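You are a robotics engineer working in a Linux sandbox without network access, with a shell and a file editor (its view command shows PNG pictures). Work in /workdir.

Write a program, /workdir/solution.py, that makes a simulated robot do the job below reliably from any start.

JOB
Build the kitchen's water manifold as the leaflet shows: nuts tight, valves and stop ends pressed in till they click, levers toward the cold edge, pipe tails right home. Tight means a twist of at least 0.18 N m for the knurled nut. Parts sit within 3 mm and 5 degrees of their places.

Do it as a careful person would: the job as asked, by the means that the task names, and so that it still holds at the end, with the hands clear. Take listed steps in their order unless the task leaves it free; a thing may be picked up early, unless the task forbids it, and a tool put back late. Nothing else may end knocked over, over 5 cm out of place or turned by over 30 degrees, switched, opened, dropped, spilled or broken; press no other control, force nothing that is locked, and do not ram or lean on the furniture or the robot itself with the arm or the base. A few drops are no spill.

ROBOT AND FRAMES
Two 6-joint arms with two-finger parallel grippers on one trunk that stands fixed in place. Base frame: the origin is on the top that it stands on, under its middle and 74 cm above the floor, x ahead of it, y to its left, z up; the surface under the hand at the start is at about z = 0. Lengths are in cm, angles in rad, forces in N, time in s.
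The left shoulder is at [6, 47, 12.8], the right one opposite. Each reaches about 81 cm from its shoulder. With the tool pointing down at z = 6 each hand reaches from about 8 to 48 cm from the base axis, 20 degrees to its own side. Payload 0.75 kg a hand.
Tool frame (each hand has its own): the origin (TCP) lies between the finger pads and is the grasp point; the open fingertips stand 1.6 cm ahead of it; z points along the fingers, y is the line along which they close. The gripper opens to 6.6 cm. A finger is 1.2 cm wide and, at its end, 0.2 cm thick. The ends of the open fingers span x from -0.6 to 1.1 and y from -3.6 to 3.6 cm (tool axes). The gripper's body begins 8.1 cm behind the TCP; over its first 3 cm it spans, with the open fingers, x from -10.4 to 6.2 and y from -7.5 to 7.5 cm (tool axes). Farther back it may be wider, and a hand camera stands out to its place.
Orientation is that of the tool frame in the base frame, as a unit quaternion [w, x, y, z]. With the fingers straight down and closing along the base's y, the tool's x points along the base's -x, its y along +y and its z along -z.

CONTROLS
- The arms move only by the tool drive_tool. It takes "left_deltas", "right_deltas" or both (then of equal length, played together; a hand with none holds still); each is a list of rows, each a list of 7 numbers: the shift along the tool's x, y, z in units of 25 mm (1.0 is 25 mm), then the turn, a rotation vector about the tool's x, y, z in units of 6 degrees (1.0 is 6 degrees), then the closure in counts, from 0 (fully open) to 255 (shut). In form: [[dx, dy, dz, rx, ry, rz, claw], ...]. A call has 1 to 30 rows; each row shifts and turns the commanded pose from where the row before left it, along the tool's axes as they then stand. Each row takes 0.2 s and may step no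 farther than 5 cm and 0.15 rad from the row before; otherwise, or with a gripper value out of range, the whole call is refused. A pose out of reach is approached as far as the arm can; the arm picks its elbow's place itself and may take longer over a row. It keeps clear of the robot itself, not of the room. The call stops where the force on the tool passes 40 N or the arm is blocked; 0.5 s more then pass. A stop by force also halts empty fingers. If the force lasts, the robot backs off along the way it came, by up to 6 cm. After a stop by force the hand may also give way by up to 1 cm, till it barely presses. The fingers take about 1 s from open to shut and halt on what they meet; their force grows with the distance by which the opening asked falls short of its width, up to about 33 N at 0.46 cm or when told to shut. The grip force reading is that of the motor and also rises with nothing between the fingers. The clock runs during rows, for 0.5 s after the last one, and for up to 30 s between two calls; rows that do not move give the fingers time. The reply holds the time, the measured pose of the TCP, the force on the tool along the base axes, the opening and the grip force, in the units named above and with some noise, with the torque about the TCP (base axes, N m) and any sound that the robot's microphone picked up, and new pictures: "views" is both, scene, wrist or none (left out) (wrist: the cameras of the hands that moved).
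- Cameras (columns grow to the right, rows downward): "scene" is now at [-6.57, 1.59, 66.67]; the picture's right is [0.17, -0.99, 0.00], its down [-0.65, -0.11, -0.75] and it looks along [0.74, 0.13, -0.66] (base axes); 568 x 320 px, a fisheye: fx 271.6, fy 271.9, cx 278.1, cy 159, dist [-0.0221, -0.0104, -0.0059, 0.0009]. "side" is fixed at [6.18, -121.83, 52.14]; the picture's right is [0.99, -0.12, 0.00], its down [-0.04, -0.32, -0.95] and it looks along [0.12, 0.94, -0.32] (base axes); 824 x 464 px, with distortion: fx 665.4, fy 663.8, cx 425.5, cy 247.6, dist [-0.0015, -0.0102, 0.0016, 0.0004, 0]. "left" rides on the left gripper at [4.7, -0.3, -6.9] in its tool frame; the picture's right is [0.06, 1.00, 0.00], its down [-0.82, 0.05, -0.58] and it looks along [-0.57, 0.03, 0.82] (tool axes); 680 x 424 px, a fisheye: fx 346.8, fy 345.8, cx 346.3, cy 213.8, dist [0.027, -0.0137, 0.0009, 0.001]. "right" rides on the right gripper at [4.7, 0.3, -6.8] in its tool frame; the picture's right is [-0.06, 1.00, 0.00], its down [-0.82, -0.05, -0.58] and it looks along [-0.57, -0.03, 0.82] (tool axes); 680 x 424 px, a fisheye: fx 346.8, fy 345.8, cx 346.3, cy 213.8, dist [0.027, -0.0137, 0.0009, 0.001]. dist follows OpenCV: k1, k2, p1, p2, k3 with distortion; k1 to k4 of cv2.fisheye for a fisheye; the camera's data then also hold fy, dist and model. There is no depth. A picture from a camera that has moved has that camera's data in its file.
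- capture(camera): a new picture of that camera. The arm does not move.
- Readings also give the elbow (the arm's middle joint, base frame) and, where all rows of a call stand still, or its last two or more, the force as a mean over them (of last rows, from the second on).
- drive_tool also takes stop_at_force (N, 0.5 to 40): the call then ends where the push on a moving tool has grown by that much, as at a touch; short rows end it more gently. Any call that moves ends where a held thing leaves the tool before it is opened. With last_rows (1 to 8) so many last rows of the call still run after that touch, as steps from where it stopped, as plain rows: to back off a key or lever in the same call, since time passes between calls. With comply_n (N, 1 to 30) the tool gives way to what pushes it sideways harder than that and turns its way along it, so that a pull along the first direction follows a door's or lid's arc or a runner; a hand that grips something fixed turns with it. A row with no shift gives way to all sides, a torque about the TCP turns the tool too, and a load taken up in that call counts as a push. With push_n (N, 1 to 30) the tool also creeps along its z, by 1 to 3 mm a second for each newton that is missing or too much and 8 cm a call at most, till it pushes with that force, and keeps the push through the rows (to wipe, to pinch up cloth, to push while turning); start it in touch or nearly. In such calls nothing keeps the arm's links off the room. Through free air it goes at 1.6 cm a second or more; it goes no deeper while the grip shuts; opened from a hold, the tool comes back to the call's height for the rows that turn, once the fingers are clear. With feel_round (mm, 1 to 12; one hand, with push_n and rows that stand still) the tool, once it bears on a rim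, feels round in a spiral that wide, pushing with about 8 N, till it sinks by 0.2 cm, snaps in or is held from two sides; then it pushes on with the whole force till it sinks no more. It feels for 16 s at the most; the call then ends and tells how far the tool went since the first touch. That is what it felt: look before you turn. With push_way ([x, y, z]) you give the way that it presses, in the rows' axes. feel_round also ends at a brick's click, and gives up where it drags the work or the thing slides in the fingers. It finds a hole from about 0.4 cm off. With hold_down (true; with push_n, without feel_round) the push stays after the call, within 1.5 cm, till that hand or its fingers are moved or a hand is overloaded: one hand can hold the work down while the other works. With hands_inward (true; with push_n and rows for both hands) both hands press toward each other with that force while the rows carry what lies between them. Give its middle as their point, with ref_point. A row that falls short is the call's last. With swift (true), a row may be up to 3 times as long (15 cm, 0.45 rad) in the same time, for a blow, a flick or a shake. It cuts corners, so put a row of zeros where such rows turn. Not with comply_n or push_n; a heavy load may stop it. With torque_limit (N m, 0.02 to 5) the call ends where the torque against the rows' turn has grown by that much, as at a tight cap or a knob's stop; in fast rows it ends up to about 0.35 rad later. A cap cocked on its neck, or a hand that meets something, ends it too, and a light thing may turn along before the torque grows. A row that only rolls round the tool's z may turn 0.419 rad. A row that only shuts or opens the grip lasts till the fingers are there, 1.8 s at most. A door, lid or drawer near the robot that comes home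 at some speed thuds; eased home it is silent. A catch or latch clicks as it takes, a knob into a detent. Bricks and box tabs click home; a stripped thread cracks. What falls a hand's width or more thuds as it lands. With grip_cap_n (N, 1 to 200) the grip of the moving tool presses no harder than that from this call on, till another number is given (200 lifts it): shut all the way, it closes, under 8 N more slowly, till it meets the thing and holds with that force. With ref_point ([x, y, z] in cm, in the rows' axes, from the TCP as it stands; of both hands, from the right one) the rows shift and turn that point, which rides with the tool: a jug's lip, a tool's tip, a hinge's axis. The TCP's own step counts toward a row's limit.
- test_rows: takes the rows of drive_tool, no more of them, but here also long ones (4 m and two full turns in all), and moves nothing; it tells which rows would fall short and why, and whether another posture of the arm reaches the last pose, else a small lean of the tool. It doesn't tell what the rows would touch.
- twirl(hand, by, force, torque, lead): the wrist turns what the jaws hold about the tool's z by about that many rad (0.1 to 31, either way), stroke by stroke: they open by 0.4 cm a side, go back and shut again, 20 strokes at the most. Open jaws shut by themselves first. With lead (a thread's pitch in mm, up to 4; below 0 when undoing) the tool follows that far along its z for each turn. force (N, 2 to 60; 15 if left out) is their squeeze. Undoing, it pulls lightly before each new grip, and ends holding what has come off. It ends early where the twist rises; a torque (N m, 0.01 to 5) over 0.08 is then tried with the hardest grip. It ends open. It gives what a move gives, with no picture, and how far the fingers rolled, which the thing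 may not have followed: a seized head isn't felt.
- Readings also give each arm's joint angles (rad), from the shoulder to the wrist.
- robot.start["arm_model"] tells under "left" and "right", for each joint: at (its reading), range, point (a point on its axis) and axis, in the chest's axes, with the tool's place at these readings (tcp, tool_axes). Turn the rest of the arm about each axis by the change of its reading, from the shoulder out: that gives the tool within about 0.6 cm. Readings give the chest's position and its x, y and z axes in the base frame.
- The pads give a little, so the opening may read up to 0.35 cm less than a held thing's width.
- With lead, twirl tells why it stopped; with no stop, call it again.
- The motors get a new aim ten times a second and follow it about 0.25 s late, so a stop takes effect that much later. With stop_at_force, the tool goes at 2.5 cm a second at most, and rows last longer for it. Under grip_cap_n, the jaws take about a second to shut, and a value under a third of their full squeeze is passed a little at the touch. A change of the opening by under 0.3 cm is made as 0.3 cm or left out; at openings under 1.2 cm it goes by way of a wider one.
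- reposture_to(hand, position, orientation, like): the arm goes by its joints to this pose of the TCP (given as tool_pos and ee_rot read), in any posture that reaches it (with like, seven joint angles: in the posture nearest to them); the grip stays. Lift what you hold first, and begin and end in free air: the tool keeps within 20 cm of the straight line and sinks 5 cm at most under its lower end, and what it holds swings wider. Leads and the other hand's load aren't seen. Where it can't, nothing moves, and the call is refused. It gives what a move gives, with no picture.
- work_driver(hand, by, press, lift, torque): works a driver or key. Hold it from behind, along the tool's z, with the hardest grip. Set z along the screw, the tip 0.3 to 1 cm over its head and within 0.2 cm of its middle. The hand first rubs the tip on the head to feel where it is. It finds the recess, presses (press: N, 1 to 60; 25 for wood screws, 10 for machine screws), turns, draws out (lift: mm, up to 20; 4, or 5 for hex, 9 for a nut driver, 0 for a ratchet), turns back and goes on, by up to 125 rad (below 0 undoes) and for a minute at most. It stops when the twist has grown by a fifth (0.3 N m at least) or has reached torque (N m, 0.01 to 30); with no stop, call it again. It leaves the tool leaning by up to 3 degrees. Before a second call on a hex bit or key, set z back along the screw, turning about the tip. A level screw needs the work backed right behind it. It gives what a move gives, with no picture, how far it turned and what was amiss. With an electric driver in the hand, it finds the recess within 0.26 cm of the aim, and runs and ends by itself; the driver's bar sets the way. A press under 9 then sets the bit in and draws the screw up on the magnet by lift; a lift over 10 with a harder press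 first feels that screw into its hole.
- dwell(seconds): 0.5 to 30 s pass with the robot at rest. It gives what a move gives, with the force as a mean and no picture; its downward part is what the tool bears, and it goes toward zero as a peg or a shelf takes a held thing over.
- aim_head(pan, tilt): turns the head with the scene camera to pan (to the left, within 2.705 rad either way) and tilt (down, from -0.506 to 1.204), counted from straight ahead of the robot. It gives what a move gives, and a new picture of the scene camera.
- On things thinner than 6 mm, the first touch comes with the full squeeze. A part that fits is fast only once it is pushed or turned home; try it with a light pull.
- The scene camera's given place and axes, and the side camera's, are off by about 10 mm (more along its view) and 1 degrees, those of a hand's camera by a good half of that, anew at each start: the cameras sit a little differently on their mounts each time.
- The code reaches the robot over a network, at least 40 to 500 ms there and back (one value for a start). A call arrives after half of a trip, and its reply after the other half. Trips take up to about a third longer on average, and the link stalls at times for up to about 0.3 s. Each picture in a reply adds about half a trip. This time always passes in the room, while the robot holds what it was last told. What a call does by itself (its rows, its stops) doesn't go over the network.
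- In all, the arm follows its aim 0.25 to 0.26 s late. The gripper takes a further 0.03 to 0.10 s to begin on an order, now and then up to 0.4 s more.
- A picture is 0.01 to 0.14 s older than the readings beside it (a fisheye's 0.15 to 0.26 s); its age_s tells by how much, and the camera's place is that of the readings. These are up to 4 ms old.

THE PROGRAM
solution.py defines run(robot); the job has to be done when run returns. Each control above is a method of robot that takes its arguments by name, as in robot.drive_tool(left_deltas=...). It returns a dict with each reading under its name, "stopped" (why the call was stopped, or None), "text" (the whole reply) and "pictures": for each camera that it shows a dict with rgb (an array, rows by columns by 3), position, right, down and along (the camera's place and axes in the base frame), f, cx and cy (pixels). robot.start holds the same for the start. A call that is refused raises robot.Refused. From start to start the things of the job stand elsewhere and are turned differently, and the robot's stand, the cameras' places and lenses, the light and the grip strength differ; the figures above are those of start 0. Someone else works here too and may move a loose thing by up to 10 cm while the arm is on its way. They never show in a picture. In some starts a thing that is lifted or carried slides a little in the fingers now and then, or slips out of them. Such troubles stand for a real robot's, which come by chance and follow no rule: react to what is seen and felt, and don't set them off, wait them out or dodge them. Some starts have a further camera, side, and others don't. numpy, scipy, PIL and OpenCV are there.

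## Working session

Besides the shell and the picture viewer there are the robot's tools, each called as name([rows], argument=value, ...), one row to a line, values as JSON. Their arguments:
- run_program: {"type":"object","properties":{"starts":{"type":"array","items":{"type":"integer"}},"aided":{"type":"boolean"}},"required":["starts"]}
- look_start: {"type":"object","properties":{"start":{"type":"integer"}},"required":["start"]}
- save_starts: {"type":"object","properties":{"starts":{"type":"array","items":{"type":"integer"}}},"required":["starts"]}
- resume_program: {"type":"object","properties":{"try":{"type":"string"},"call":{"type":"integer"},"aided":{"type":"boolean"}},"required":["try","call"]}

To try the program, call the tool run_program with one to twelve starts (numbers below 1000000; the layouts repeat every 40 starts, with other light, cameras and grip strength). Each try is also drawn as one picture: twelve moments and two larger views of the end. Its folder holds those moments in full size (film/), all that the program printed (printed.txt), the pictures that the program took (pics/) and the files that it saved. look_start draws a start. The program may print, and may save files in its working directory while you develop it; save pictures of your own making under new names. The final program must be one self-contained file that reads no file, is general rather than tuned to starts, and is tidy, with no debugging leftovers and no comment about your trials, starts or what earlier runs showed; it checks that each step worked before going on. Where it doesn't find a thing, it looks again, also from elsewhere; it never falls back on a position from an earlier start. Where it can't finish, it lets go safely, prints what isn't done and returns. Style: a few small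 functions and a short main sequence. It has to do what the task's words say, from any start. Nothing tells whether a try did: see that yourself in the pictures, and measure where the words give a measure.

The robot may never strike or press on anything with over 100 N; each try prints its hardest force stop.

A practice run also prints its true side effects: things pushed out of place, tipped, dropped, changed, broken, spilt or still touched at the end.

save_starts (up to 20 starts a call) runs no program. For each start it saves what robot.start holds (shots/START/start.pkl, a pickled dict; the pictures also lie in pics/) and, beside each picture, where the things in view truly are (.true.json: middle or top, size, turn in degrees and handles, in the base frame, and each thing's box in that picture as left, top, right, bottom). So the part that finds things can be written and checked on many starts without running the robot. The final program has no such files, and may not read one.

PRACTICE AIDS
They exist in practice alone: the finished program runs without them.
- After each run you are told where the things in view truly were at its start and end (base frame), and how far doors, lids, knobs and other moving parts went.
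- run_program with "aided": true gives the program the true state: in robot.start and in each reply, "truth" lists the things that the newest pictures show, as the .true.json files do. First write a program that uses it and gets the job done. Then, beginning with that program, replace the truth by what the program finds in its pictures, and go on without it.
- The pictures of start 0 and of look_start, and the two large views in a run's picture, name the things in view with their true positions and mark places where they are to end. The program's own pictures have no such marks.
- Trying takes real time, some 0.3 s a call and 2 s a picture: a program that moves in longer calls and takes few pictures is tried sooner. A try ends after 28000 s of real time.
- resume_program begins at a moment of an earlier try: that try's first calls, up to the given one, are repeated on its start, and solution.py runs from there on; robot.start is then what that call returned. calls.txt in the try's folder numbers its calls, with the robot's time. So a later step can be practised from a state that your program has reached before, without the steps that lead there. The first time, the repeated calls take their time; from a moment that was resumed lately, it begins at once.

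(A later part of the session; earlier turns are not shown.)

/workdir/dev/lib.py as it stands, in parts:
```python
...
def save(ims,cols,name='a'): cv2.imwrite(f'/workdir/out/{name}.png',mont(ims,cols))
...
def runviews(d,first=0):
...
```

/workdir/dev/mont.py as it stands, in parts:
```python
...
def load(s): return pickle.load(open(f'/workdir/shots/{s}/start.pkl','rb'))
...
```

```bash
cd /workdir; cat src/f_calib.py src/g_kinds.py src/h_bench.py
```

```text
# ---------------------------------------------------------------- calibration

WORKPLACE = np.array([28.0, 4.0, 0.0])
PLATE_MARKS = [("red", 0.81), ("blue", 0.81)]
MOUNT_SPREAD = np.array([0.5 * DEG] * 3 + [0.5, 0.5, 1.0])
OFFSET_SPREAD = np.array([1.2, 0.4, 0.4, 3, 3, 3]) * DEG


def sight_fingers(view):
    starts = [view.fingers.at(view.tool @ shift(x, 0, z)) for x in (-0.7, 0.7) for z in (-1.6, 0, 1.6)]
    return max((fit(start, [view], give=[0.02] * 3 + [1] * 3, reach=1.0) for start in starts), key=lambda f: f.support)


def sight_plate(view, guess, doubt, yaws):
    area = [(middle - doubt, middle + doubt) for middle in guess.pose[:2, 3]]
    poses = search(guess.at(np.eye(4)), PLATE_MARKS, [view], area, yaws, 3)
    fits = [fit(guess.at(pose), [view], give=[0.1] * 3 + [2] * 3, reach=0.9) for _, pose in poses]
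    return max((f for f in fits if f.support > 0.7 and f.seen > 100), key=lambda f: f.support * f.seen, default=None)


def adjust(arms, plate, sightings):
    """Finds the joint offsets, the camera mounts and the plate's pose that explain the sightings best."""
    def settle(x):
        plate.pose = flat @ shift(*x[:2]) @ turn(z=x[2])
        for arm, own in zip(arms, x[3:].reshape(-1, 12)):
            arm.offsets, arm.mount = own[:6], step(own[6:])

    def misses(x):
        settle(x)
        return np.concatenate([
            root @ gap(view.told @ view.arm.mount @ seen,
                       view.reading if name == "fingers" else inv(view.arm.correction(view.joints)) @ plate.pose)
            for view, name, seen, root in sightings])

    flat = shift(*plate.pose[:2, 3]) @ turn(z=heading(plate.pose[:, 0]))
    spread = np.concatenate([[10, 10, 0.5]] + [OFFSET_SPREAD, MOUNT_SPREAD] * len(arms))
    x = np.zeros(len(spread))
    for _ in range(8):
        x, _ = improve(lambda x: misses(x) / 6, x, spread, 0.4)
    return misses(x)


def sighting(view, thing):
    floor = np.diag([0.1 * DEG] * 3 + [0.02] * 3) ** 2
    doubt = inv(thing.certainty + 1e-3 * np.eye(6)) + floor
    return view, thing.name, inv(view.pose) @ thing.pose, np.linalg.cholesky(inv(doubt)).T


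def facing(target, azimuth, lean, distance, roll=0.0):
    """A tool pose whose camera has the target this far away, in the clear part of its picture."""
    pose = hand_pose((0, 0, 0), azimuth, lean) @ turn(x=roll)
    return shift(*(target - apply(pose, CAMERA + distance * np.array([-0.33, 0, 0.94])))) @ pose


TOUR = [(0, .45, 0), (-.7, .1, .3), (-1.5, -.1, -.3), (-1.6, .4, .2), (-.6, -.4, 0), (0, .1, -.35), (.7, -.3, .3),
        (1.6, .1, -.3), (1.5, -.4, .2), (.7, .5, 0), (.2, .6, .3), (-.4, .6, -.3)]


def calibrate(arms):
    """Each hand looks at its own fingers, and at the plate from many sides. Returns the plate."""
    board, sightings, known = Thing("plate", plate(), shift(*WORKPLACE)), [], False
    for arm in arms:
        arm.park()
    for arm in arms:
        views = []
        for swing, lean, roll in TOUR * 2:
            middle = board.pose[:3, 3]
            goal = arm.within_reach(facing(middle, heading(middle - arm.shoulder) + swing, lean, 27, roll))
            if len(views) == len(TOUR) or arm.room(goal) < 0 or (goal @ shift(z=-HAND))[0, 3] < 14:
                continue
            arm.move(goal, rest=2, views="wrist")
            view = View(arm)
            if len(views) < 2:
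                sightings.append(sighting(view, sight_fingers(view)))
                adjust(arms, board, sightings)
                view.place()
            yaws = heading(board.pose[:, 0]) + np.arange(-8, 9, 4) * DEG if known else np.arange(0, 360, 5) * DEG
            seen = sight_plate(view, board, 7 if known else 20, yaws)
            if seen:
                board.pose, known = seen.pose, True
                views.append(view)
                sightings.append(sighting(view, seen))
                misses = adjust(arms, board, sightings)
                note("cal", arm.side, round(seen.support, 2), seen.seen, np.median(abs(misses)), abs(misses).max())
        arm.park()
    return board


# ---------------------------------------------------------------- kinds of parts

HOLD = np.dtype([("pose", float, (4, 4)), ("width", float)])
SPARE = 1.0
ROUND, ENDS = turns(15), turns(180)
FROM_ABOVE = np.array([0, 8, -8, 16, -16, 24, -24, 32, -32, 42, -42]) * DEG
FROM_ASIDE = np.array([90, -90, 75, -75, 105, -105]) * DEG
FROM_BELOW = [np.pi]


def lying(radius, length, roll=0):
    return shift(z=radius) @ turn(y=np.pi / 2) @ turn(z=roll) @ shift(z=-length / 2)


def pinches(point, width, azimuths, leans, pad=(0.3, 0, 0.9)):
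    """Holds that bring a place on the pads to a point of the part: the tool's pose in the part's frame, and the width."""
    return [(hand_pose(point, azimuth, lean) @ inv(shift(*pad)), width) for azimuth in azimuths for lean in leans]


class Kind:
    """A part's shape and number, the turns that leave it the same, the ways to hold it, and the ways it may rest,
    each a pose with marks and yaws for search(). A peg can stand in a hole of the rack, with its foot that high."""

    def __init__(self, name, solids, count, symmetry, pinches, rests, peg=None):
        self.name, self.solids, self.count, self.pinches, self.rests, self.peg = name, solids, count, pinches, rests, peg
        self.symmetry = np.array([turn(z=angle) for angle in symmetry])
        self.points = skin(solids, 0.8)

    @cached_property
    def holds(self):
        shape = Thing(self.name, self.solids, np.eye(4))
        return np.array([(pose, width) for pose, width in self.pinches
                         if all(shape.distance(apply(pose, hand_points(width + spare))).min() > 0.08
                                for spare in (0.4, SPARE))], HOLD)


def manifold_kind(name, colour):
    return Kind(name, manifold(colour), 1, [0], pinches((0, 0, 1), 2.6, ENDS, FROM_ABOVE),
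                [(shift(z=0.6), [(colour, 4.7), ("brass", 2)], turns(3))])


def valve_kind(colour):
    over_lever = [end + angle * DEG for end in ENDS for angle in (-24, -12, 0, 12, 24)]
    return Kind(colour + " valve", valve(colour), 3, [0],
                pinches((0, 0, 4.4), 2.6, ROUND, FROM_ABOVE) + pinches((0, 0, 2.8), 2.6, ROUND, FROM_ASIDE)
                + pinches((0, -0.5, 3), 3.6, over_lever, FROM_ASIDE, (0.3, 0, 0.6))
                + pinches((0, 0, 0.3), 1.5, ROUND, [*FROM_ASIDE[:2], *FROM_BELOW]),
                [(lying(1.3, 6, roll), [(colour, 1.3), ("white", 1.3)], turns(10)) for roll in ENDS], peg=1.2)


KINDS = {kind.name: kind for kind in (
    manifold_kind("hot manifold", "red"), manifold_kind("cold manifold", "blue"), valve_kind("red"), valve_kind("blue"),
    Kind("clamp", clamp(), 2, ENDS,
         pinches((0, 0, 1.15), 2.0, ENDS, FROM_ABOVE)
         + [hold for x in (-3, 3) for hold in pinches((x, 0, 1.15), 2.0, ENDS, FROM_BELOW, (0.4, 0, 1.4))],
         [(shift(z=0.4), [("white", 1.79)], turns(5, 180))]),
    Kind("nut", nut(), 2, ROUND,
         pinches((0, 0, 0.95), 2.4, ROUND, [0, *FROM_ASIDE[:2]], (0, 0, 0.8))
         + pinches((0, 0, 0.95), 2.4, ROUND, FROM_BELOW, (0.3, 0, 1.1)),
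         [(shift(z=0.4), [("black", 1.5)], [0])]),
    Kind("stop end", stop_end(), 2, ROUND,
         pinches((0, 0, 2.35), 2.4, ROUND, [*FROM_ABOVE, *FROM_ASIDE[:2]])
         + pinches((0, 0, 0.4), 1.5, ROUND, [*FROM_ASIDE[:2], *FROM_BELOW]),
         [(lying(1.2, 4), [("black", 1.2)], turns(20))], peg=1.2),
    Kind("pipe", pipe(), 6, ROUND,
         pinches((0, 0, 5.2), 1.5, ROUND, FROM_ABOVE) + pinches((0, 0, 2.5), 1.5, ROUND, FROM_ASIDE, (0.3, 0, 1.05)),
         [(lying(0.75, 7), [("copper", 0.75)], turns(10, 180))], peg=0.8))}


# ---------------------------------------------------------------- the bench and what is on it

AREA = ((10, 56), (-58, 64))
LOOKOUTS = {"left": [(32, 54, -90), (32, 40, -90), (32, 27, -80), (40, 38, 0), (29, 34, -20), (24, 12, -55)],
            "right": [(27, -48, 85), (27, -35, 90), (27, -22, 80), (29, -40, 10), (25, -24, 35), (24, -6, 60)]}
ROBOT_FEET = [rod(6.5, (0, 70), sides=12)] + [rod(radius, (0, top), at=shift(6, y), sides=12)
                                               for y in (47, -47) for radius, top in ((10.3, 2), (7, 8), (5, 40))]
BEHIND_RACK = [block((11, 32), (-17, 13), (0, 7)), block((14, 30), (-15, 11), (7, 11)),
               Solid([(x, y, z) for y in (16, 51) for x, z in ((17.5, 0), (31, 20), (40, 0))])]


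def middle(thing):
    return apply(thing.pose, (thing.low + thing.high) / 2)


def upright(thing):
    return thing.pose[2, 2] > 0.9


def best_views(views, point, count=3):
    def worth(view):
        return view.sample(view.pixels(point[None, None]), view.clear)[0, 0] * unit(point - view.pose[:3, 3])[2] ** 6
    return sorted(views, key=worth, reverse=True)[:count]


class Bench:
    """What is known of the things on the bench."""

    def __init__(self, arms, plate):
        self.arms, self.plate = arms, plate
        self.fixtures = [Thing("robot", ROBOT_FEET, np.eye(4))]
        self.rack, self.loose, self.fitted = None, [], []

    def things(self, *but):
        return [thing for thing in [self.plate, self.rack, *self.fitted, *self.loose] if thing and thing not in but]

    def obstacles(self, *but):
        return self.things(*but) + self.fixtures

    def candidates(self, kind, views, area):
        for rest, marks, yaws in kind.rests:
            shape = Thing(kind.name, kind.solids, rest)
            guesses = [shape.at(pose) for _, pose in search(shape, marks, views, area, yaws, 60)]
            for guess in [guess for guess in guesses if self.is_free(guess, self.fitted)][:kind.count + 5]:
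                give = (0.04, 0.04, 0.2, 1, 1, 0.4) if upright(guess) else (0.1, 0.1, 0.3, 1, 1, 1)
                yield fit(guess, best_views(views, middle(guess)), self.things(*self.loose), give, 0.7)

    def is_free(self, thing, others):
        core = apply(thing.pose, np.linspace(thing.low, thing.high, 7)[2:5])
        return clearance(np.maximum(core, (-99, -99, 0.1)), others + self.fixtures) > 0

    def find_rack(self, views):
        def worth(found):
            holes = apply(found[1], np.insert(HOLES, 2, 1, 1))
            return found[0] + 0.1 * sum(norm(holes - part.pose[:3, 3], axis=1).min() < 1 for part in self.loose)

        shape = Thing("rack", rack(), np.eye(4))
        found = search(shape, [("hole", RACK_TOP + 0.01)], views, ((14, 44), (-45, -10)), np.arange(-14, 15, 2) * DEG, 6)
        self.rack = shape.at(max(found, key=worth)[1]) if found else self.rack

    def recognise(self, views):
        """Takes the best-supported candidates that do not overlap as the loose parts."""
        self.rack or self.find_rack(views)
        found = [thing for kind in KINDS.values() if self.missing(kind, self.fitted) for thing in self.candidates(kind, views, AREA)]
        self.loose = []
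        for thing in sorted(found, key=lambda thing: -thing.support):
            known = self.fitted + self.loose
            if thing.support > 0.5 and self.missing(KINDS[thing.name], known) and self.is_free(thing, known):
                self.loose.append(thing)
        self.find_rack(views)
        if len(self.fixtures) == 1:
            self.fixtures.append(Thing("tray and leaflet", BEHIND_RACK, self.rack.pose))

    @staticmethod
    def missing(kind, things):
        return kind.count - sum(thing.name == kind.name for thing in things)

    def survey(self):
        views = []
        for arm in self.arms:
            for x, y, azimuth in LOOKOUTS[arm.side]:
                arm.move(arm.within_reach(facing(np.array([x, y, 0]), azimuth * DEG, 0.1, 34)), rest=2, views="wrist")
                views.append(View(arm))
            arm.park()
        self.recognise(views)
```

```bash
cd /workdir; cat src/i_plan.py src/j_moves.py dev/logger.py dev/lib.py dev/ex.py dev/t5.py dev/build.sh
```

```text
# ---------------------------------------------------------------- planning

REGRIP = 2.0
HUBS = np.array([shift(x, 0, 22) @ turn(*spin) for x in (22, 32) for spin in Rotation.random(150, 1).as_rotvec()])


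def other(bench, arm):
    return bench.arms[arm is bench.arms[0]]


class Route:
    """Prices the ways of a part to one of its targets: straight, by way of a stand on which it is gripped anew,
    and by way of the other hand."""

    def __init__(self, bench, part, targets):
        self.bench, self.part, self.kind, self.targets = bench, part, KINDS[part.name], targets
        self.relief = Relief(bench.obstacles(part))
        self.stands = bench.stands(self.kind, self.relief)

    def effort(self, arm, poses, holds, in_air=False):
        """How awkward it is for the hand to have the part at each pose with each hold; infinite where it cannot."""
        tools = poses[:, None] @ holds["pose"]
        lean = np.arccos(np.clip(-tools[..., 2, 2], -1, 1))
        if in_air:
            room = np.minimum(arm.room(tools), arm.room(tools @ shift(z=-8)))
            able, costs = (room > 0.1) & (arm.sign * tools[..., 1, 2] < -0.3), 0.2 * lean
        else:
            room = np.minimum(arm.room(tools), arm.room(shift(z=2.5) @ tools))
            able, costs = (room > 0) & (lean < 0.8), lean + 3 * lean ** 2
        costs += 2 * np.maximum(0, 0.35 - room) + 0.02 * abs(arm.joints_for(tools)[..., 5])
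        for width in set(holds["width"]):
            some = able & (holds["width"] == width)
            costs[some] += self.relief.crowding(tools[some], hand_points(width + SPARE))
        return np.where(able, costs, np.inf)

    @cached_property
    def stand_costs(self):
        costs = np.full(len(self.stands), np.inf)
        for arm in self.bench.arms:
            onward = self.effort(arm, self.targets, self.kind.holds).min(0)
            able = np.isfinite(onward)
            costs = np.minimum(costs, (self.effort(arm, self.stands, self.kind.holds[able]) + onward[able]).min(1, initial=np.inf))
        return costs + REGRIP

    def set_down(self, arm, holds, by_stand):
        """For each hold the least cost to the end, and the place where the hand then sets the part down."""
        places, costs = self.targets, self.effort(arm, self.targets, holds)
        if by_stand:
            useful = np.argsort(self.stand_costs)[:150]
            places = np.concatenate([places, self.stands[useful]])
            costs = np.vstack([costs, self.effort(arm, self.stands[useful], holds) + self.stand_costs[useful, None]])
        return costs.min(0), places[costs.argmin(0)]

    @cache
    def takings(self, taker):
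        onward = self.set_down(taker, self.kind.holds, True)[0]
        holds = self.kind.holds[np.isfinite(onward)]
        return holds, self.effort(taker, HUBS, holds, True) + onward[np.isfinite(onward)]

    def pass_on(self, arm, hold):
        """The least cost to the end by way of the other hand, with the hub where they meet and that hand's hold."""
        holds, costs = self.takings(other(self.bench, arm))
        costs = costs + self.effort(arm, HUBS, hold[None], True) + REGRIP
        giver = Thing("hand", fingers(hold["width"] + SPARE) + HAND_BODY, hold["pose"])
        for k in np.flatnonzero(np.isfinite(costs).any(0)):
            free = giver.distance(apply(holds[k]["pose"], hand_points(holds[k]["width"] + SPARE))).min()
            costs[:, k] += np.inf if free < 0.15 else max(0, 1 - free)
        if not np.isfinite(costs).any():
            return np.inf, None, None
        hub, k = np.unravel_index(costs.argmin(), costs.shape)
        return costs[hub, k], HUBS[hub], holds[k]

    def cheapest(self, offers):
        """Of the offers, each an arm with holds and their costs so far, the best: its cost, arm and hold,
        where to bring the part, and the other hand's hold if that is to take it there."""
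        best = (np.inf,)
        for regrips in 0, 1:
            for arm, holds, costs in offers:
                if len(holds) and best[0] > regrips * REGRIP + costs.min():
                    onward, places = self.set_down(arm, holds, regrips > 0)
                    k = (costs + onward).argmin()
                    best = min(best, (costs[k] + onward[k], arm, holds[k], places[k], None), key=lambda plan: plan[0])
        for arm, holds, costs in offers:
            for k in np.argsort(costs)[:12]:
                if best[0] > 2 * REGRIP + costs[k]:
                    onward, hub, taken = self.pass_on(arm, holds[k])
                    best = min(best, (costs[k] + onward, arm, holds[k], hub, taken), key=lambda plan: plan[0])
        return best

    def plan(self):
        """The best plan for the part as it rests or is held."""
        offers = [(arm, np.array([(arm.hold, arm.width)], HOLD), np.zeros(1))
                  for arm in self.bench.arms if arm.held is self.part]
        for arm in [] if offers else self.bench.arms:
            costs = self.effort(arm, self.part.pose[None], self.kind.holds)[0]
            offers.append((arm, self.kind.holds[np.isfinite(costs)], costs[np.isfinite(costs)]))
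        return self.cheapest(offers)


# ---------------------------------------------------------------- moves

def lifted(arm, pose, height):
    return arm.within_reach(shift(z=max(0, height - pose[2, 3])) @ pose)


def travel(bench, arm, goal, **options):
    """Goes to the goal by the lowest way that keeps the hand, and what it holds, clear of everything."""
    points = hand_points(round(arm.opening, 1))
    if arm.held:
        points = np.vstack([points, apply(inv(arm.hold), KINDS[arm.held.name].points)])
    start, obstacles, best = arm.pose_at(arm.aim), bench.obstacles(arm.held), (-np.inf, None)
    ends = [(pose[:3, 3], clearance(apply(pose, points), obstacles)) for pose in (start, goal)]
    for height, hub in [(0, None)] + [(h, hub) for hub in (None, (30, 18 * arm.sign)) for h in (10, 13, 16, 20, 24, 28)]:
        stops = [lifted(arm, start, height), lifted(arm, goal, height), goal]
        if hub:
            turned = [shift(*hub, height) @ hand_pose((0, 0, 0), heading(-pose[:3, 0])) for pose in (start, goal)]
            stops[1:1] = turned
        path = arm.path(stops, 2.5)
        poses = [arm.pose_at(q) for q in path]
        spare = min(clearance(apply(pose, points), obstacles) - min([1.5] + [free - 0.3 + 0.2 * norm(pose[:3, 3] - end) for end, free in ends])
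                    for pose in poses)
        if min(map(arm.room, poses)) < -0.1:
            spare -= 5
        best = max(best, (spare, path), key=lambda pair: pair[0])
        if spare >= 0:
            break
    note("  travel", height, hub, best[0], len(best[1]))
    return arm.follow(best[1], **options)


def look(bench, arm, goal, give=(0.01, 0.01, 0.05, 0.3, 0.3, 0.3)):
    travel(bench, arm, arm.within_reach(goal), rest=2, views="wrist")
    view = View(arm)
    if arm.held:
        seen = fit(arm.held, [view], bench.things(arm.held), give, 0.5)
        note("  held", seen.support, seen.seen, gap(arm.held.pose, seen.pose) / ([DEG] * 3 + [1] * 3))
        arm.held.pose, arm.hold = seen.pose, inv(seen.pose) @ arm.pose
    return view


def refit(bench, thing, view, give=(0.02, 0.02, 0.05, 0.5, 0.5, 0.2)):
    seen = fit(thing, [view], bench.things(thing), give, 0.7)
    note("  refit", thing.name, seen.support, seen.seen, gap(thing.pose, seen.pose) / ([DEG] * 3 + [1] * 3))
    thing.pose = seen.pose
    return seen.support


def pick(bench, arm, part, hold, width):
    arm.grip(FULL_OPENING)
    refit(bench, part, look(bench, arm, part.pose @ hold @ shift(z=-7)))
    tool = part.pose @ hold
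    arm.grip(width + 1.4)
    arm.settle(tool @ shift(z=-3), -2 * tool[:3, 2], 0.15)
    arm.move(tool, pace=0.6)
    note("  at", gap(tool, arm.pose) / ([DEG] * 3 + [1] * 3), arm.force)
    arm.grip(0)
    arm.held, arm.hold = part, inv(part.pose) @ arm.pose
    note("  gripped", arm.opening, gap(tool, arm.pose) / ([DEG] * 3 + [1] * 3), arm.force)
    arm.move(shift(z=3.5) @ tool, pace=0.7)
    note("  lifted", arm.opening, gap(shift(z=3.5) @ tool, arm.pose) / ([DEG] * 3 + [1] * 3), arm.force)


def release(bench, arm, width):
    arm.held = None
    arm.grip(width + 0.9)
    arm.move(arm.within_reach(arm.pose @ shift(z=-4)), pace=1.0)



import pickle, sys, time, traceback
np.set_printoptions(precision=2, suppress=True, linewidth=200)
class Logger:
    def __init__(s,robot):
        s._r=robot; s.start=robot.start; s.Refused=robot.Refused; s.log=[('start',{},s.strip(robot.start))]; s.truth=robot.start.get('truth'); s.n=0
    def strip(s,r):
        r=dict(r); r['pictures']={k:{a:b for a,b in v.items() if a!='rgb'} for k,v in r.get('pictures',{}).items()}; return r
    def __getattr__(s,n):
        def f(**kw):
            r=getattr(s._r,n)(**kw); s.log.append((n,kw,s.strip(r))); s.truth=r.get('truth',s.truth); s.n+=1; return r
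        return f
    def save(s): pickle.dump(s.log,open('log.pkl','wb'))
def run(robot):
    robot=Logger(robot)
    try: main(robot)
    finally: robot.save()
NOTES=[]
def note(*a):
    with open('notes.txt','a') as f: print(*[round(float(x),2) if isinstance(x,(float,np.floating)) else x for x in a],file=f)
def checkpoint(B):
    r=B.arms[0].robot; T=lambda t:(t.name,t.pose)
    pickle.dump(dict(arms=[{k:getattr(a,k) for k in ('offsets','mount','trim','claw','command','aim','lead')} for a in B.arms],plate=B.plate.pose,rack=B.rack.pose,behind=B.fixtures[1].pose,loose=[T(t) for t in B.loose],fitted=[T(t) for t in B.fitted]),open('ck%d.pkl'%(r.n+getattr(r,'n0',0)),'wb'))
    note('checkpoint',r.n+r.n0)
Logger.n0=0
def restore(robot,f):
    d=pickle.load(open('/workdir/runs/'+f,'rb')); arms=[Arm(robot,'left'),Arm(robot,'right')]; robot.n0=int(f.split('ck')[-1][:-4])
    for a,s in zip(arms,d['arms']): a.__dict__.update(s)
    B=Bench(arms,Thing('plate',plate(),d['plate'])); B.rack=Thing('rack',rack(),d['rack']); B.fixtures.append(Thing('behind',BEHIND_RACK,d['behind']))
    B.loose,B.fitted=[[Thing(n,KINDS[n].solids,p) for n,p in d[k]] for k in ('loose','fitted')]
    pickle.dump({a.side:(a.offsets,a.mount) for a in arms}|{'plate':B.plate.pose},open('cal.pkl','wb'))
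    return B
def begin(robot):
    arms=[Arm(robot,'left'),Arm(robot,'right')]; B=Bench(arms,calibrate(arms)); B.survey(); checkpoint(B)
    pickle.dump({a.side:(a.offsets,a.mount) for a in arms}|{'plate':B.plate.pose},open('cal.pkl','wb'))
    return B
U=np.array([DEG]*3+[1]*3)
import glob, pickle, sys, json
sys.path.insert(0,'/workdir/dev')
for _f in sorted(glob.glob('/workdir/src/[a-x]_*.py')): exec(compile(open(_f).read(),_f,'exec'))
from mont import mont, load
np.set_printoptions(precision=2, suppress=True, linewidth=200)
class Fake:
    def __init__(s,start): s.start=start
def loadrun(d):
    d=glob.glob(f'/workdir/runs/{d}*')[0] if not d.startswith('/') else d
    log=pickle.load(open(d+'/log.pkl','rb'))
    files={c:sorted(glob.glob(d+f'/pics/*_{c}.png'),key=lambda f:int(f.split('/')[-1].split('_')[0])) for c in ('left','right','scene','side')}
    for n,kw,r in log:
        for c,p in r['pictures'].items(): p['file']=files[c].pop(0)
    return log
def mkview(arm,r):
    p=r['pictures'][arm.side]
    if 'rgb' not in p: p['rgb']=cv2.imread(p['file'])[:,:,::-1]
    arm.take(r); return View(arm)
def overlay(view,things,others=(),zoom=1,crop=None,reach=0.1,gamma=.75):
    im=(255*(view.rgb[:,:,::-1]/255)**gamma).astype(np.uint8); im=cv2.resize(im,None,fx=zoom,fy=zoom,interpolation=cv2.INTER_CUBIC); P=[]
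    for t in things:
        e=Edges(view,t,[o for o in list(things)+list(others) if o is not t]); e.seek(t.pose,reach); uv=view.pixels(apply(t.pose,e.points)); P.append(uv)
        m=np.full(len(uv),9.); m[e.found]=e.misses(t.pose)
        for u,k in zip(uv,m): cv2.circle(im,(int((u[0]+.5)*zoom),int((u[1]+.5)*zoom)),1 if zoom>1.5 else 0,(0,255,0) if abs(k)<1.2 else (255,0,255),-1)
    if crop:
        c=(view.pixels(np.mean([apply(t.pose,np.vstack([s.corners for s in t.solids])).mean(0) for t in things],0))*zoom)
        im=cv2.getRectSubPix(im,crop,(float(c[0]),float(c[1])))
    return im
def save(ims,cols,name='a'): cv2.imwrite(f'/workdir/out/{name}.png',mont(ims,cols))
def note(*a): print(*a)
def runviews(d,first=0):
    log=loadrun(d); st=log[0][2]; arms={s:Arm(Fake(st),s) for s in ('left','right')}
    cal=pickle.load(open(glob.glob(f'/workdir/runs/{d}*')[0]+'/cal.pkl','rb'))
    for s,a in arms.items(): a.offsets,a.mount=cal[s]
    V=[]
    for i,(n,kw,r) in enumerate(log):
        for s in r['pictures']:
            if s in arms and i>first and n!='capture': v=mkview(arms[s],r); v.call=i; V.append(v)
    return V,cal,log
def ortho(v,pose,xr,yr,res=.02,gamma=.7,grid=1):
    X=np.stack(np.meshgrid(np.arange(xr[0],xr[1],res),np.arange(yr[1],yr[0],-res),[0.]),-1)[:,:,0]
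    o=cv2.remap(v.rgb,v.pixels(apply(pose,X)).astype(np.float32),None,cv2.INTER_CUBIC); o=(255*np.clip(o/255,0,1)**gamma).astype(np.uint8)[:,:,::-1].copy()
    for x in np.arange(np.ceil(xr[0]),xr[1],grid):
        u=int((x-xr[0])/res); cv2.putText(o,'%g'%x,(u-4,12),0,.35,(0,255,0))
        for y in np.arange(np.ceil(yr[0]),yr[1],grid): cv2.circle(o,(u,int((yr[1]-y)/res)),1,(0,255,0),-1)
    for y in np.arange(np.ceil(yr[0]),yr[1],grid): cv2.putText(o,'%g'%y,(0,int((yr[1]-y)/res)+3),0,.35,(0,255,0))
    return o
def sounds(arm): 
    return [l[:400] for l in arm.reply['text'].split('\n') if not l.startswith(('left_','right_','time','chest','head','truth','left joints','right joints'))]
def descend(arm,target,hs):
    for h in hs:
        s=arm.move(shift(z=h)@target@arm.hold,pace=.3); note('  down',h,gap(target,arm.held.pose)/U,arm.force,s and s[:40],[k for k in ('click','thud','crack') if k in arm.reply['text']])
        if s: break
def resync(arm,goal):
    q=arm.joints_for(goal); P=arm.forward(q); x,y,z,w=Rotation.from_matrix(P[:3,:3]).as_quat()
    t=arm.reply['time']
    arm.take(arm.robot.reposture_to(hand=arm.side,position=P[:3,3].tolist(),orientation=[w,x,y,z],like=np.insert(q,2,0).tolist()))
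    arm.command,arm.aim,arm.lead=P,q,np.zeros(6); note('resync',(q-arm.joints)/DEG,arm.reply['time']-t,sounds(arm))
def still(arm,n=2,**kw):
    arm.take(arm.robot.drive_tool(**{arm.side+'_deltas':[[0,0,0,0,0,0,arm.claw]]*n},**{'views':'none',**kw}))
def roll(arm,angle,rate=.418,**kw):
    n=int(np.ceil(abs(angle)/rate)); 
    arm.take(arm.robot.drive_tool(**{arm.side+'_deltas':[[0,0,0,0,0,angle/n/(6*DEG),arm.claw]]*n},**{'views':'none',**kw}))
    arm.command=arm.command@turn(z=angle); arm.aim=arm.aim+np.array([0,0,0,0,0,-arm.sign*angle])
    if arm.reply['stopped']: arm.restart()
    return arm.reply['stopped']
def tq(arm): return np.array(arm.reply[arm.side+'_wrist_torque'])
from lib import *
import time
print(len(hand_points(3.0)),{k:len(v.points) for k,v in KINDS.items()})
for run in sys.argv[1:]:
    V,cal,log=runviews(run,28); t=time.time()
    B=Bench([V[0].arm,V[-1].arm],Thing('plate',plate(),cal['plate'])); B.recognise(V)
    print(run,'%.0fs'%(time.time()-t),len(B.loose),'rack',B.rack.pose[:2,3],' '.join('%s %.2f(%.0f,%.0f,%.1f)'%(f.name[:6],f.support,*f.pose[:3,3]) for f in sorted(B.loose,key=lambda f:f.name)))
    pickle.dump((B.plate.pose,B.rack.pose,[(f.name,f.pose) for f in B.loose]),open(f'../out/world_{run}.pkl','wb'))
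#!/bin/bash
# usage: build.sh [experiment.py]
cd /workdir
if [ -n "$1" ]; then cat src/[a-x]_*.py dev/logger.py "$@" > solution.py; else cat src/*.py > solution.py; fi
```

```bash
cd /workdir; ls runs | tail -30; ls runs/018_start6 runs/011_start29 | head -40; python3 -c "
import json
d=json.load(open('shots/29/pics/000_scene.true.json')) if False else None
"; ls shots/29 shots/29/pics; python3 - <<'E'
import json,glob
for f in glob.glob('/workdir/shots/29/pics/*scene*.true.json'):
    d=json.load(open(f)); 
    for t in (d['things'] if isinstance(d,dict) else d): print({k:v for k,v in t.items() if k!='box'})
E
```

```text
002_start1
004_start0
005_start0
006_start0
007_start0
008_start0
008_start4
008_start7
009_start0
010_start0
011_start29
011_start33
011_start5
011_start8
012_start6
013_start6
014_start6
015_start6
016_start6
017_start0
017_start7
018_start6
runs/011_start29:
cal.pkl
calls.txt
film
film.png
log.pkl
notes.txt
pics
printed.txt
solution.py

runs/018_start6:
cal.pkl
calls.txt
ck241.pkl
ck277.pkl
ck314.pkl
film
film.png
log.pkl
notes.txt
pics
printed.txt
solution.py
shots/29:
pics
start.pkl

shots/29/pics:
000_left.json
000_left.png
000_left.true.json
000_right.json
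000_right.png
000_right.true.json
000_scene.json
000_scene.png
000_scene.true.json
000_side.json
000_side.png
000_side.true.json
{'name': 'manifold wall plate', 'centre': [33.0, -1.8, 2.7], 'size': [27.0, 17.0, 5.4], 'yaw': -80.0, 'tilt': 0, 'foot_top_z': [0.0, 5.4]}
{'name': 'hot manifold', 'centre': [32.3, 31.8, 3.4], 'size': [27.3, 2.6, 4.3], 'yaw': -91.0, 'tilt': 0, 'foot_top_z': [1.2, 5.5]}
{'name': 'cold manifold', 'centre': [23.0, 42.4, 3.2], 'size': [27.3, 2.6, 4.3], 'yaw': -69.0, 'tilt': 3, 'foot_top_z': [0.3, 6.1]}
{'name': 'pipe tail', 'centre': [31.5, -37.9, 4.3], 'size': [1.5, 1.5, 7.0], 'yaw': -180.0, 'tilt': 0, 'foot_top_z': [0.8, 7.8]}
{'name': 'pipe tail', 'centre': [31.5, -43.3, 4.3], 'size': [1.5, 1.5, 7.0], 'yaw': -180.0, 'tilt': 0, 'foot_top_z': [0.8, 7.8]}
{'name': 'pipe tail', 'centre': [37.9, -21.7, 4.3], 'size': [1.5, 1.5, 7.0], 'yaw': -180.0, 'tilt': 0, 'foot_top_z': [0.8, 7.8]}
{'name': 'pipe tail', 'centre': [37.9, -27.1, 4.3], 'size': [1.5, 1.5, 7.0], 'yaw': -180.0, 'tilt': 0, 'foot_top_z': [0.8, 7.8]}
{'name': 'pipe tail', 'centre': [37.9, -32.5, 4.3], 'size': [1.5, 1.5, 7.0], 'yaw': -180.0, 'tilt': 0, 'foot_top_z': [0.8, 7.8]}
{'name': 'pipe tail', 'centre': [37.9, -37.9, 4.3], 'size': [1.5, 1.5, 7.0], 'yaw': -180.0, 'tilt': 0, 'foot_top_z': [0.8, 7.8]}
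{'name': 'bridge clamp', 'centre': [38.3, 41.4, 1.1], 'size': [11.6, 2.0, 1.4], 'yaw': 100.0, 'tilt': 4, 'foot_top_z': [0.0, 2.2]}
{'name': 'bridge clamp', 'centre': [50.1, 41.4, 0.7], 'size': [11.6, 2.0, 1.4], 'yaw': -82.0, 'tilt': 180, 'foot_top_z': [0.0, 1.4]}
{'name': 'red stem valve', 'centre': [24.5, -21.7, 4.2], 'size': [2.6, 3.7, 6.0], 'yaw': -90.0, 'tilt': 0, 'foot_top_z': [1.2, 7.2]}
{'name': 'red stem valve', 'centre': [24.5, -27.1, 4.2], 'size': [2.6, 3.7, 6.0], 'yaw': -90.0, 'tilt': 0, 'foot_top_z': [1.2, 7.2]}
{'name': 'red stem valve', 'centre': [24.5, -32.5, 4.2], 'size': [2.6, 3.7, 6.0], 'yaw': -90.0, 'tilt': 0, 'foot_top_z': [1.2, 7.2]}
{'name': 'stop end', 'centre': [25.1, -37.9, 2.7], 'size': [2.4, 2.4, 3.0], 'yaw': -180.0, 'tilt': 0, 'foot_top_z': [1.2, 4.2]}
{'name': 'blue stem valve', 'centre': [27.5, -51.2, 1.1], 'size': [2.6, 3.7, 6.0], 'yaw': -67.0, 'tilt': 90, 'foot_top_z': [-0.8, 3.0]}
```

View /workdir/start0/pics/000_side.png

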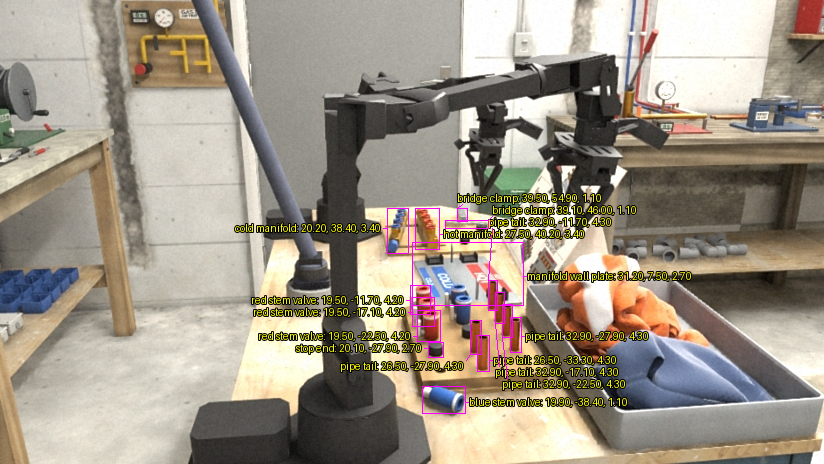

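```bash
cd /workdir/dev; cat mont.py; cat > t6.py <<'E'
from lib import *
V,cal,log=runviews(sys.argv[1],28)
print(len(V))
save([cv2.resize(v.rgb[:,:,::-1].astype(np.uint8),None,fx=.7,fy=.7,interpolation=cv2.INTER_AREA) for v in V],3)
E
python3 t6.py 011_start29; cat ../runs/018_start6/calls.txt | head -5; cat e13.py e12.py
```

```text
import cv2, numpy as np, pickle, sys
def load(s): return pickle.load(open(f'/workdir/shots/{s}/start.pkl','rb'))
def mont(ims, cols):
    h=max(i.shape[0] for i in ims); w=max(i.shape[1] for i in ims)
    rows=(len(ims)+cols-1)//cols
    M=np.zeros((rows*h,cols*w,3),np.uint8)
    for k,i in enumerate(ims):
        M[k//cols*h:k//cols*h+i.shape[0],k%cols*w:k%cols*w+i.shape[1]]=i
    return M
if __name__=='__main__':
    for a in (0,10):
        ims=[]
        for s in range(a,a+10):
            im=load(s)['pictures']['scene']['rgb'][:,:,::-1][80:].copy()
            im=cv2.resize(im,None,fx=1.5,fy=1.5,interpolation=cv2.INTER_CUBIC)
            cv2.putText(im,str(s),(5,25),0,0.8,(0,255,0),2)
            ims.append(im)
        cv2.imwrite(f'/workdir/out/m{a}.png',mont(ims,2))
12
1 4.5 s drive_tool
2 7.2 s drive_tool
3 11.3 s drive_tool
4 17.1 s drive_tool
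5 21.9 s drive_tool
def main(robot):
    arms=[Arm(robot,'left'),Arm(robot,'right')]; D=[]
    rng=np.random.default_rng(0)
    def rec(a,tag): D.append((a.side,tag,a.command.copy(),a.reading.copy(),a.force.copy(),tq(a),a.lead.copy(),a.aim.copy()))
    a=arms[1]
    resync(a,hand_pose((40,-48,20),0))
    for k in range(24):
        g=hand_pose((rng.uniform(25,45),rng.uniform(-55,-5),rng.uniform(22,30)),rng.uniform(-.5,2),rng.uniform(-.3,.3))
        if a.room(g)<.05 or norm(g[:2,3]-(34,8))<28: continue
        a.move(g); q=a.aim; hook=HOOK*rng.choice([-1,1],6)
        a.follow(a.path([a.pose_at(q+hook)],1.5)+[q+s*hook for s in np.linspace(1,0,8)]); rec(a,'hook'); still(a,3); rec(a,'still')
    a.grip(0)
    for az,lean in ((0,0),(.3,.6),(1.2,.5),(-1,.5)):
        a.move(hand_pose((32,-52,12),az,lean)); 
        for z in (4,2,1.5,1,.5,0,-.4,0,.5,1,2): 
            if a.move(hand_pose((32,-52,z),az,lean),rest=3,pace=.5): a.move(hand_pose((32,-52,10),az,lean)); resync(a,hand_pose((32,-52,12),az,lean)); break
            rec(a,'press')
        a.move(hand_pose((32,-52,12),az,lean))
    pickle.dump(D,open('D.pkl','wb'))
def main(robot):
    B=restore(robot,'015_start6/ck202.pkl')
    for a in B.arms: a.reset(); a.trim*=0
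    B.arms[0].park()
    B.fitted[-1].pose=B.plate.pose@shift(-10.8,0,4.5)
    for name,x,y,z in (('blue valve',-2.4,-4,4.2),('red valve',2.4,4,4.2),('pipe',-2.4,-4,7.7)):
        part=[t for t in B.loose if t.name==name and upright(t)][0]; local=shift(x,y,z)
        c,arm,hold,width,sym=direct(B,part,B.plate.pose@local); note(name,c,arm.side,hold[:3,0],hold[:3,2]); local=local@sym
        pick(B,arm,part,hold,width); note('hold',inv(arm.hold)[:3,3])
        arm.move(shift(z=1.5)@arm.pose)
        v=look(B,arm,shift(z=5)@B.plate.pose@local@arm.hold,(.01,.01,.1,.2,.2,.2)); refit(B,B.plate,v,(.005,.005,.05,.5,.5,.1)); note('hold',inv(arm.hold)[:3,3])
        host=B.fitted[0 if y>0 else 1] if name!='pipe' else B.fitted[-2]; refit(B,host,v,(.005,.005,.02,.3,.3,.2))
        T=host.pose@shift(x,0,2.8)@sym if name!='pipe' else host.pose@shift(0,0,3.5)@sym
        top=2.5 if name=='pipe' else 1.5
        arm.settle(shift(z=top+.7)@T@arm.hold,2*UP,.1); arm.move(shift(z=top-.2)@T@arm.hold,pace=.2)
        for F in (0,4,8,12,16,20,24,28,32,35):
          for rep in range(2):
            h=gap(T,arm.held.pose)[5]; arm.press=F
            s=arm.move(shift(z=h-.1)@T@arm.hold,rest=2); note('  press',F,gap(T,arm.held.pose)/U,arm.force,s and s[:40],sounds(arm))
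            if s: break
          if s: break
        arm.press=0; arm.follow([arm.joints],rest=2,views='wrist'); note('  eased',gap(T,arm.held.pose)/U,arm.force)
        release(B,arm,width); B.loose.remove(part); B.fitted.append(part); arm.reset()
        v=look(B,arm,facing(T[:3,3]+(0,0,3),heading(-arm.pose[:3,0]),0.3,18)); refit(B,B.plate,v,(.005,.005,.05,.5,.5,.1)); refit(B,part,v,(.01,.01,.1,.5,.5,.5)); note('result',gap(B.plate.pose@local,part.pose)/U)
        checkpoint(B)
```

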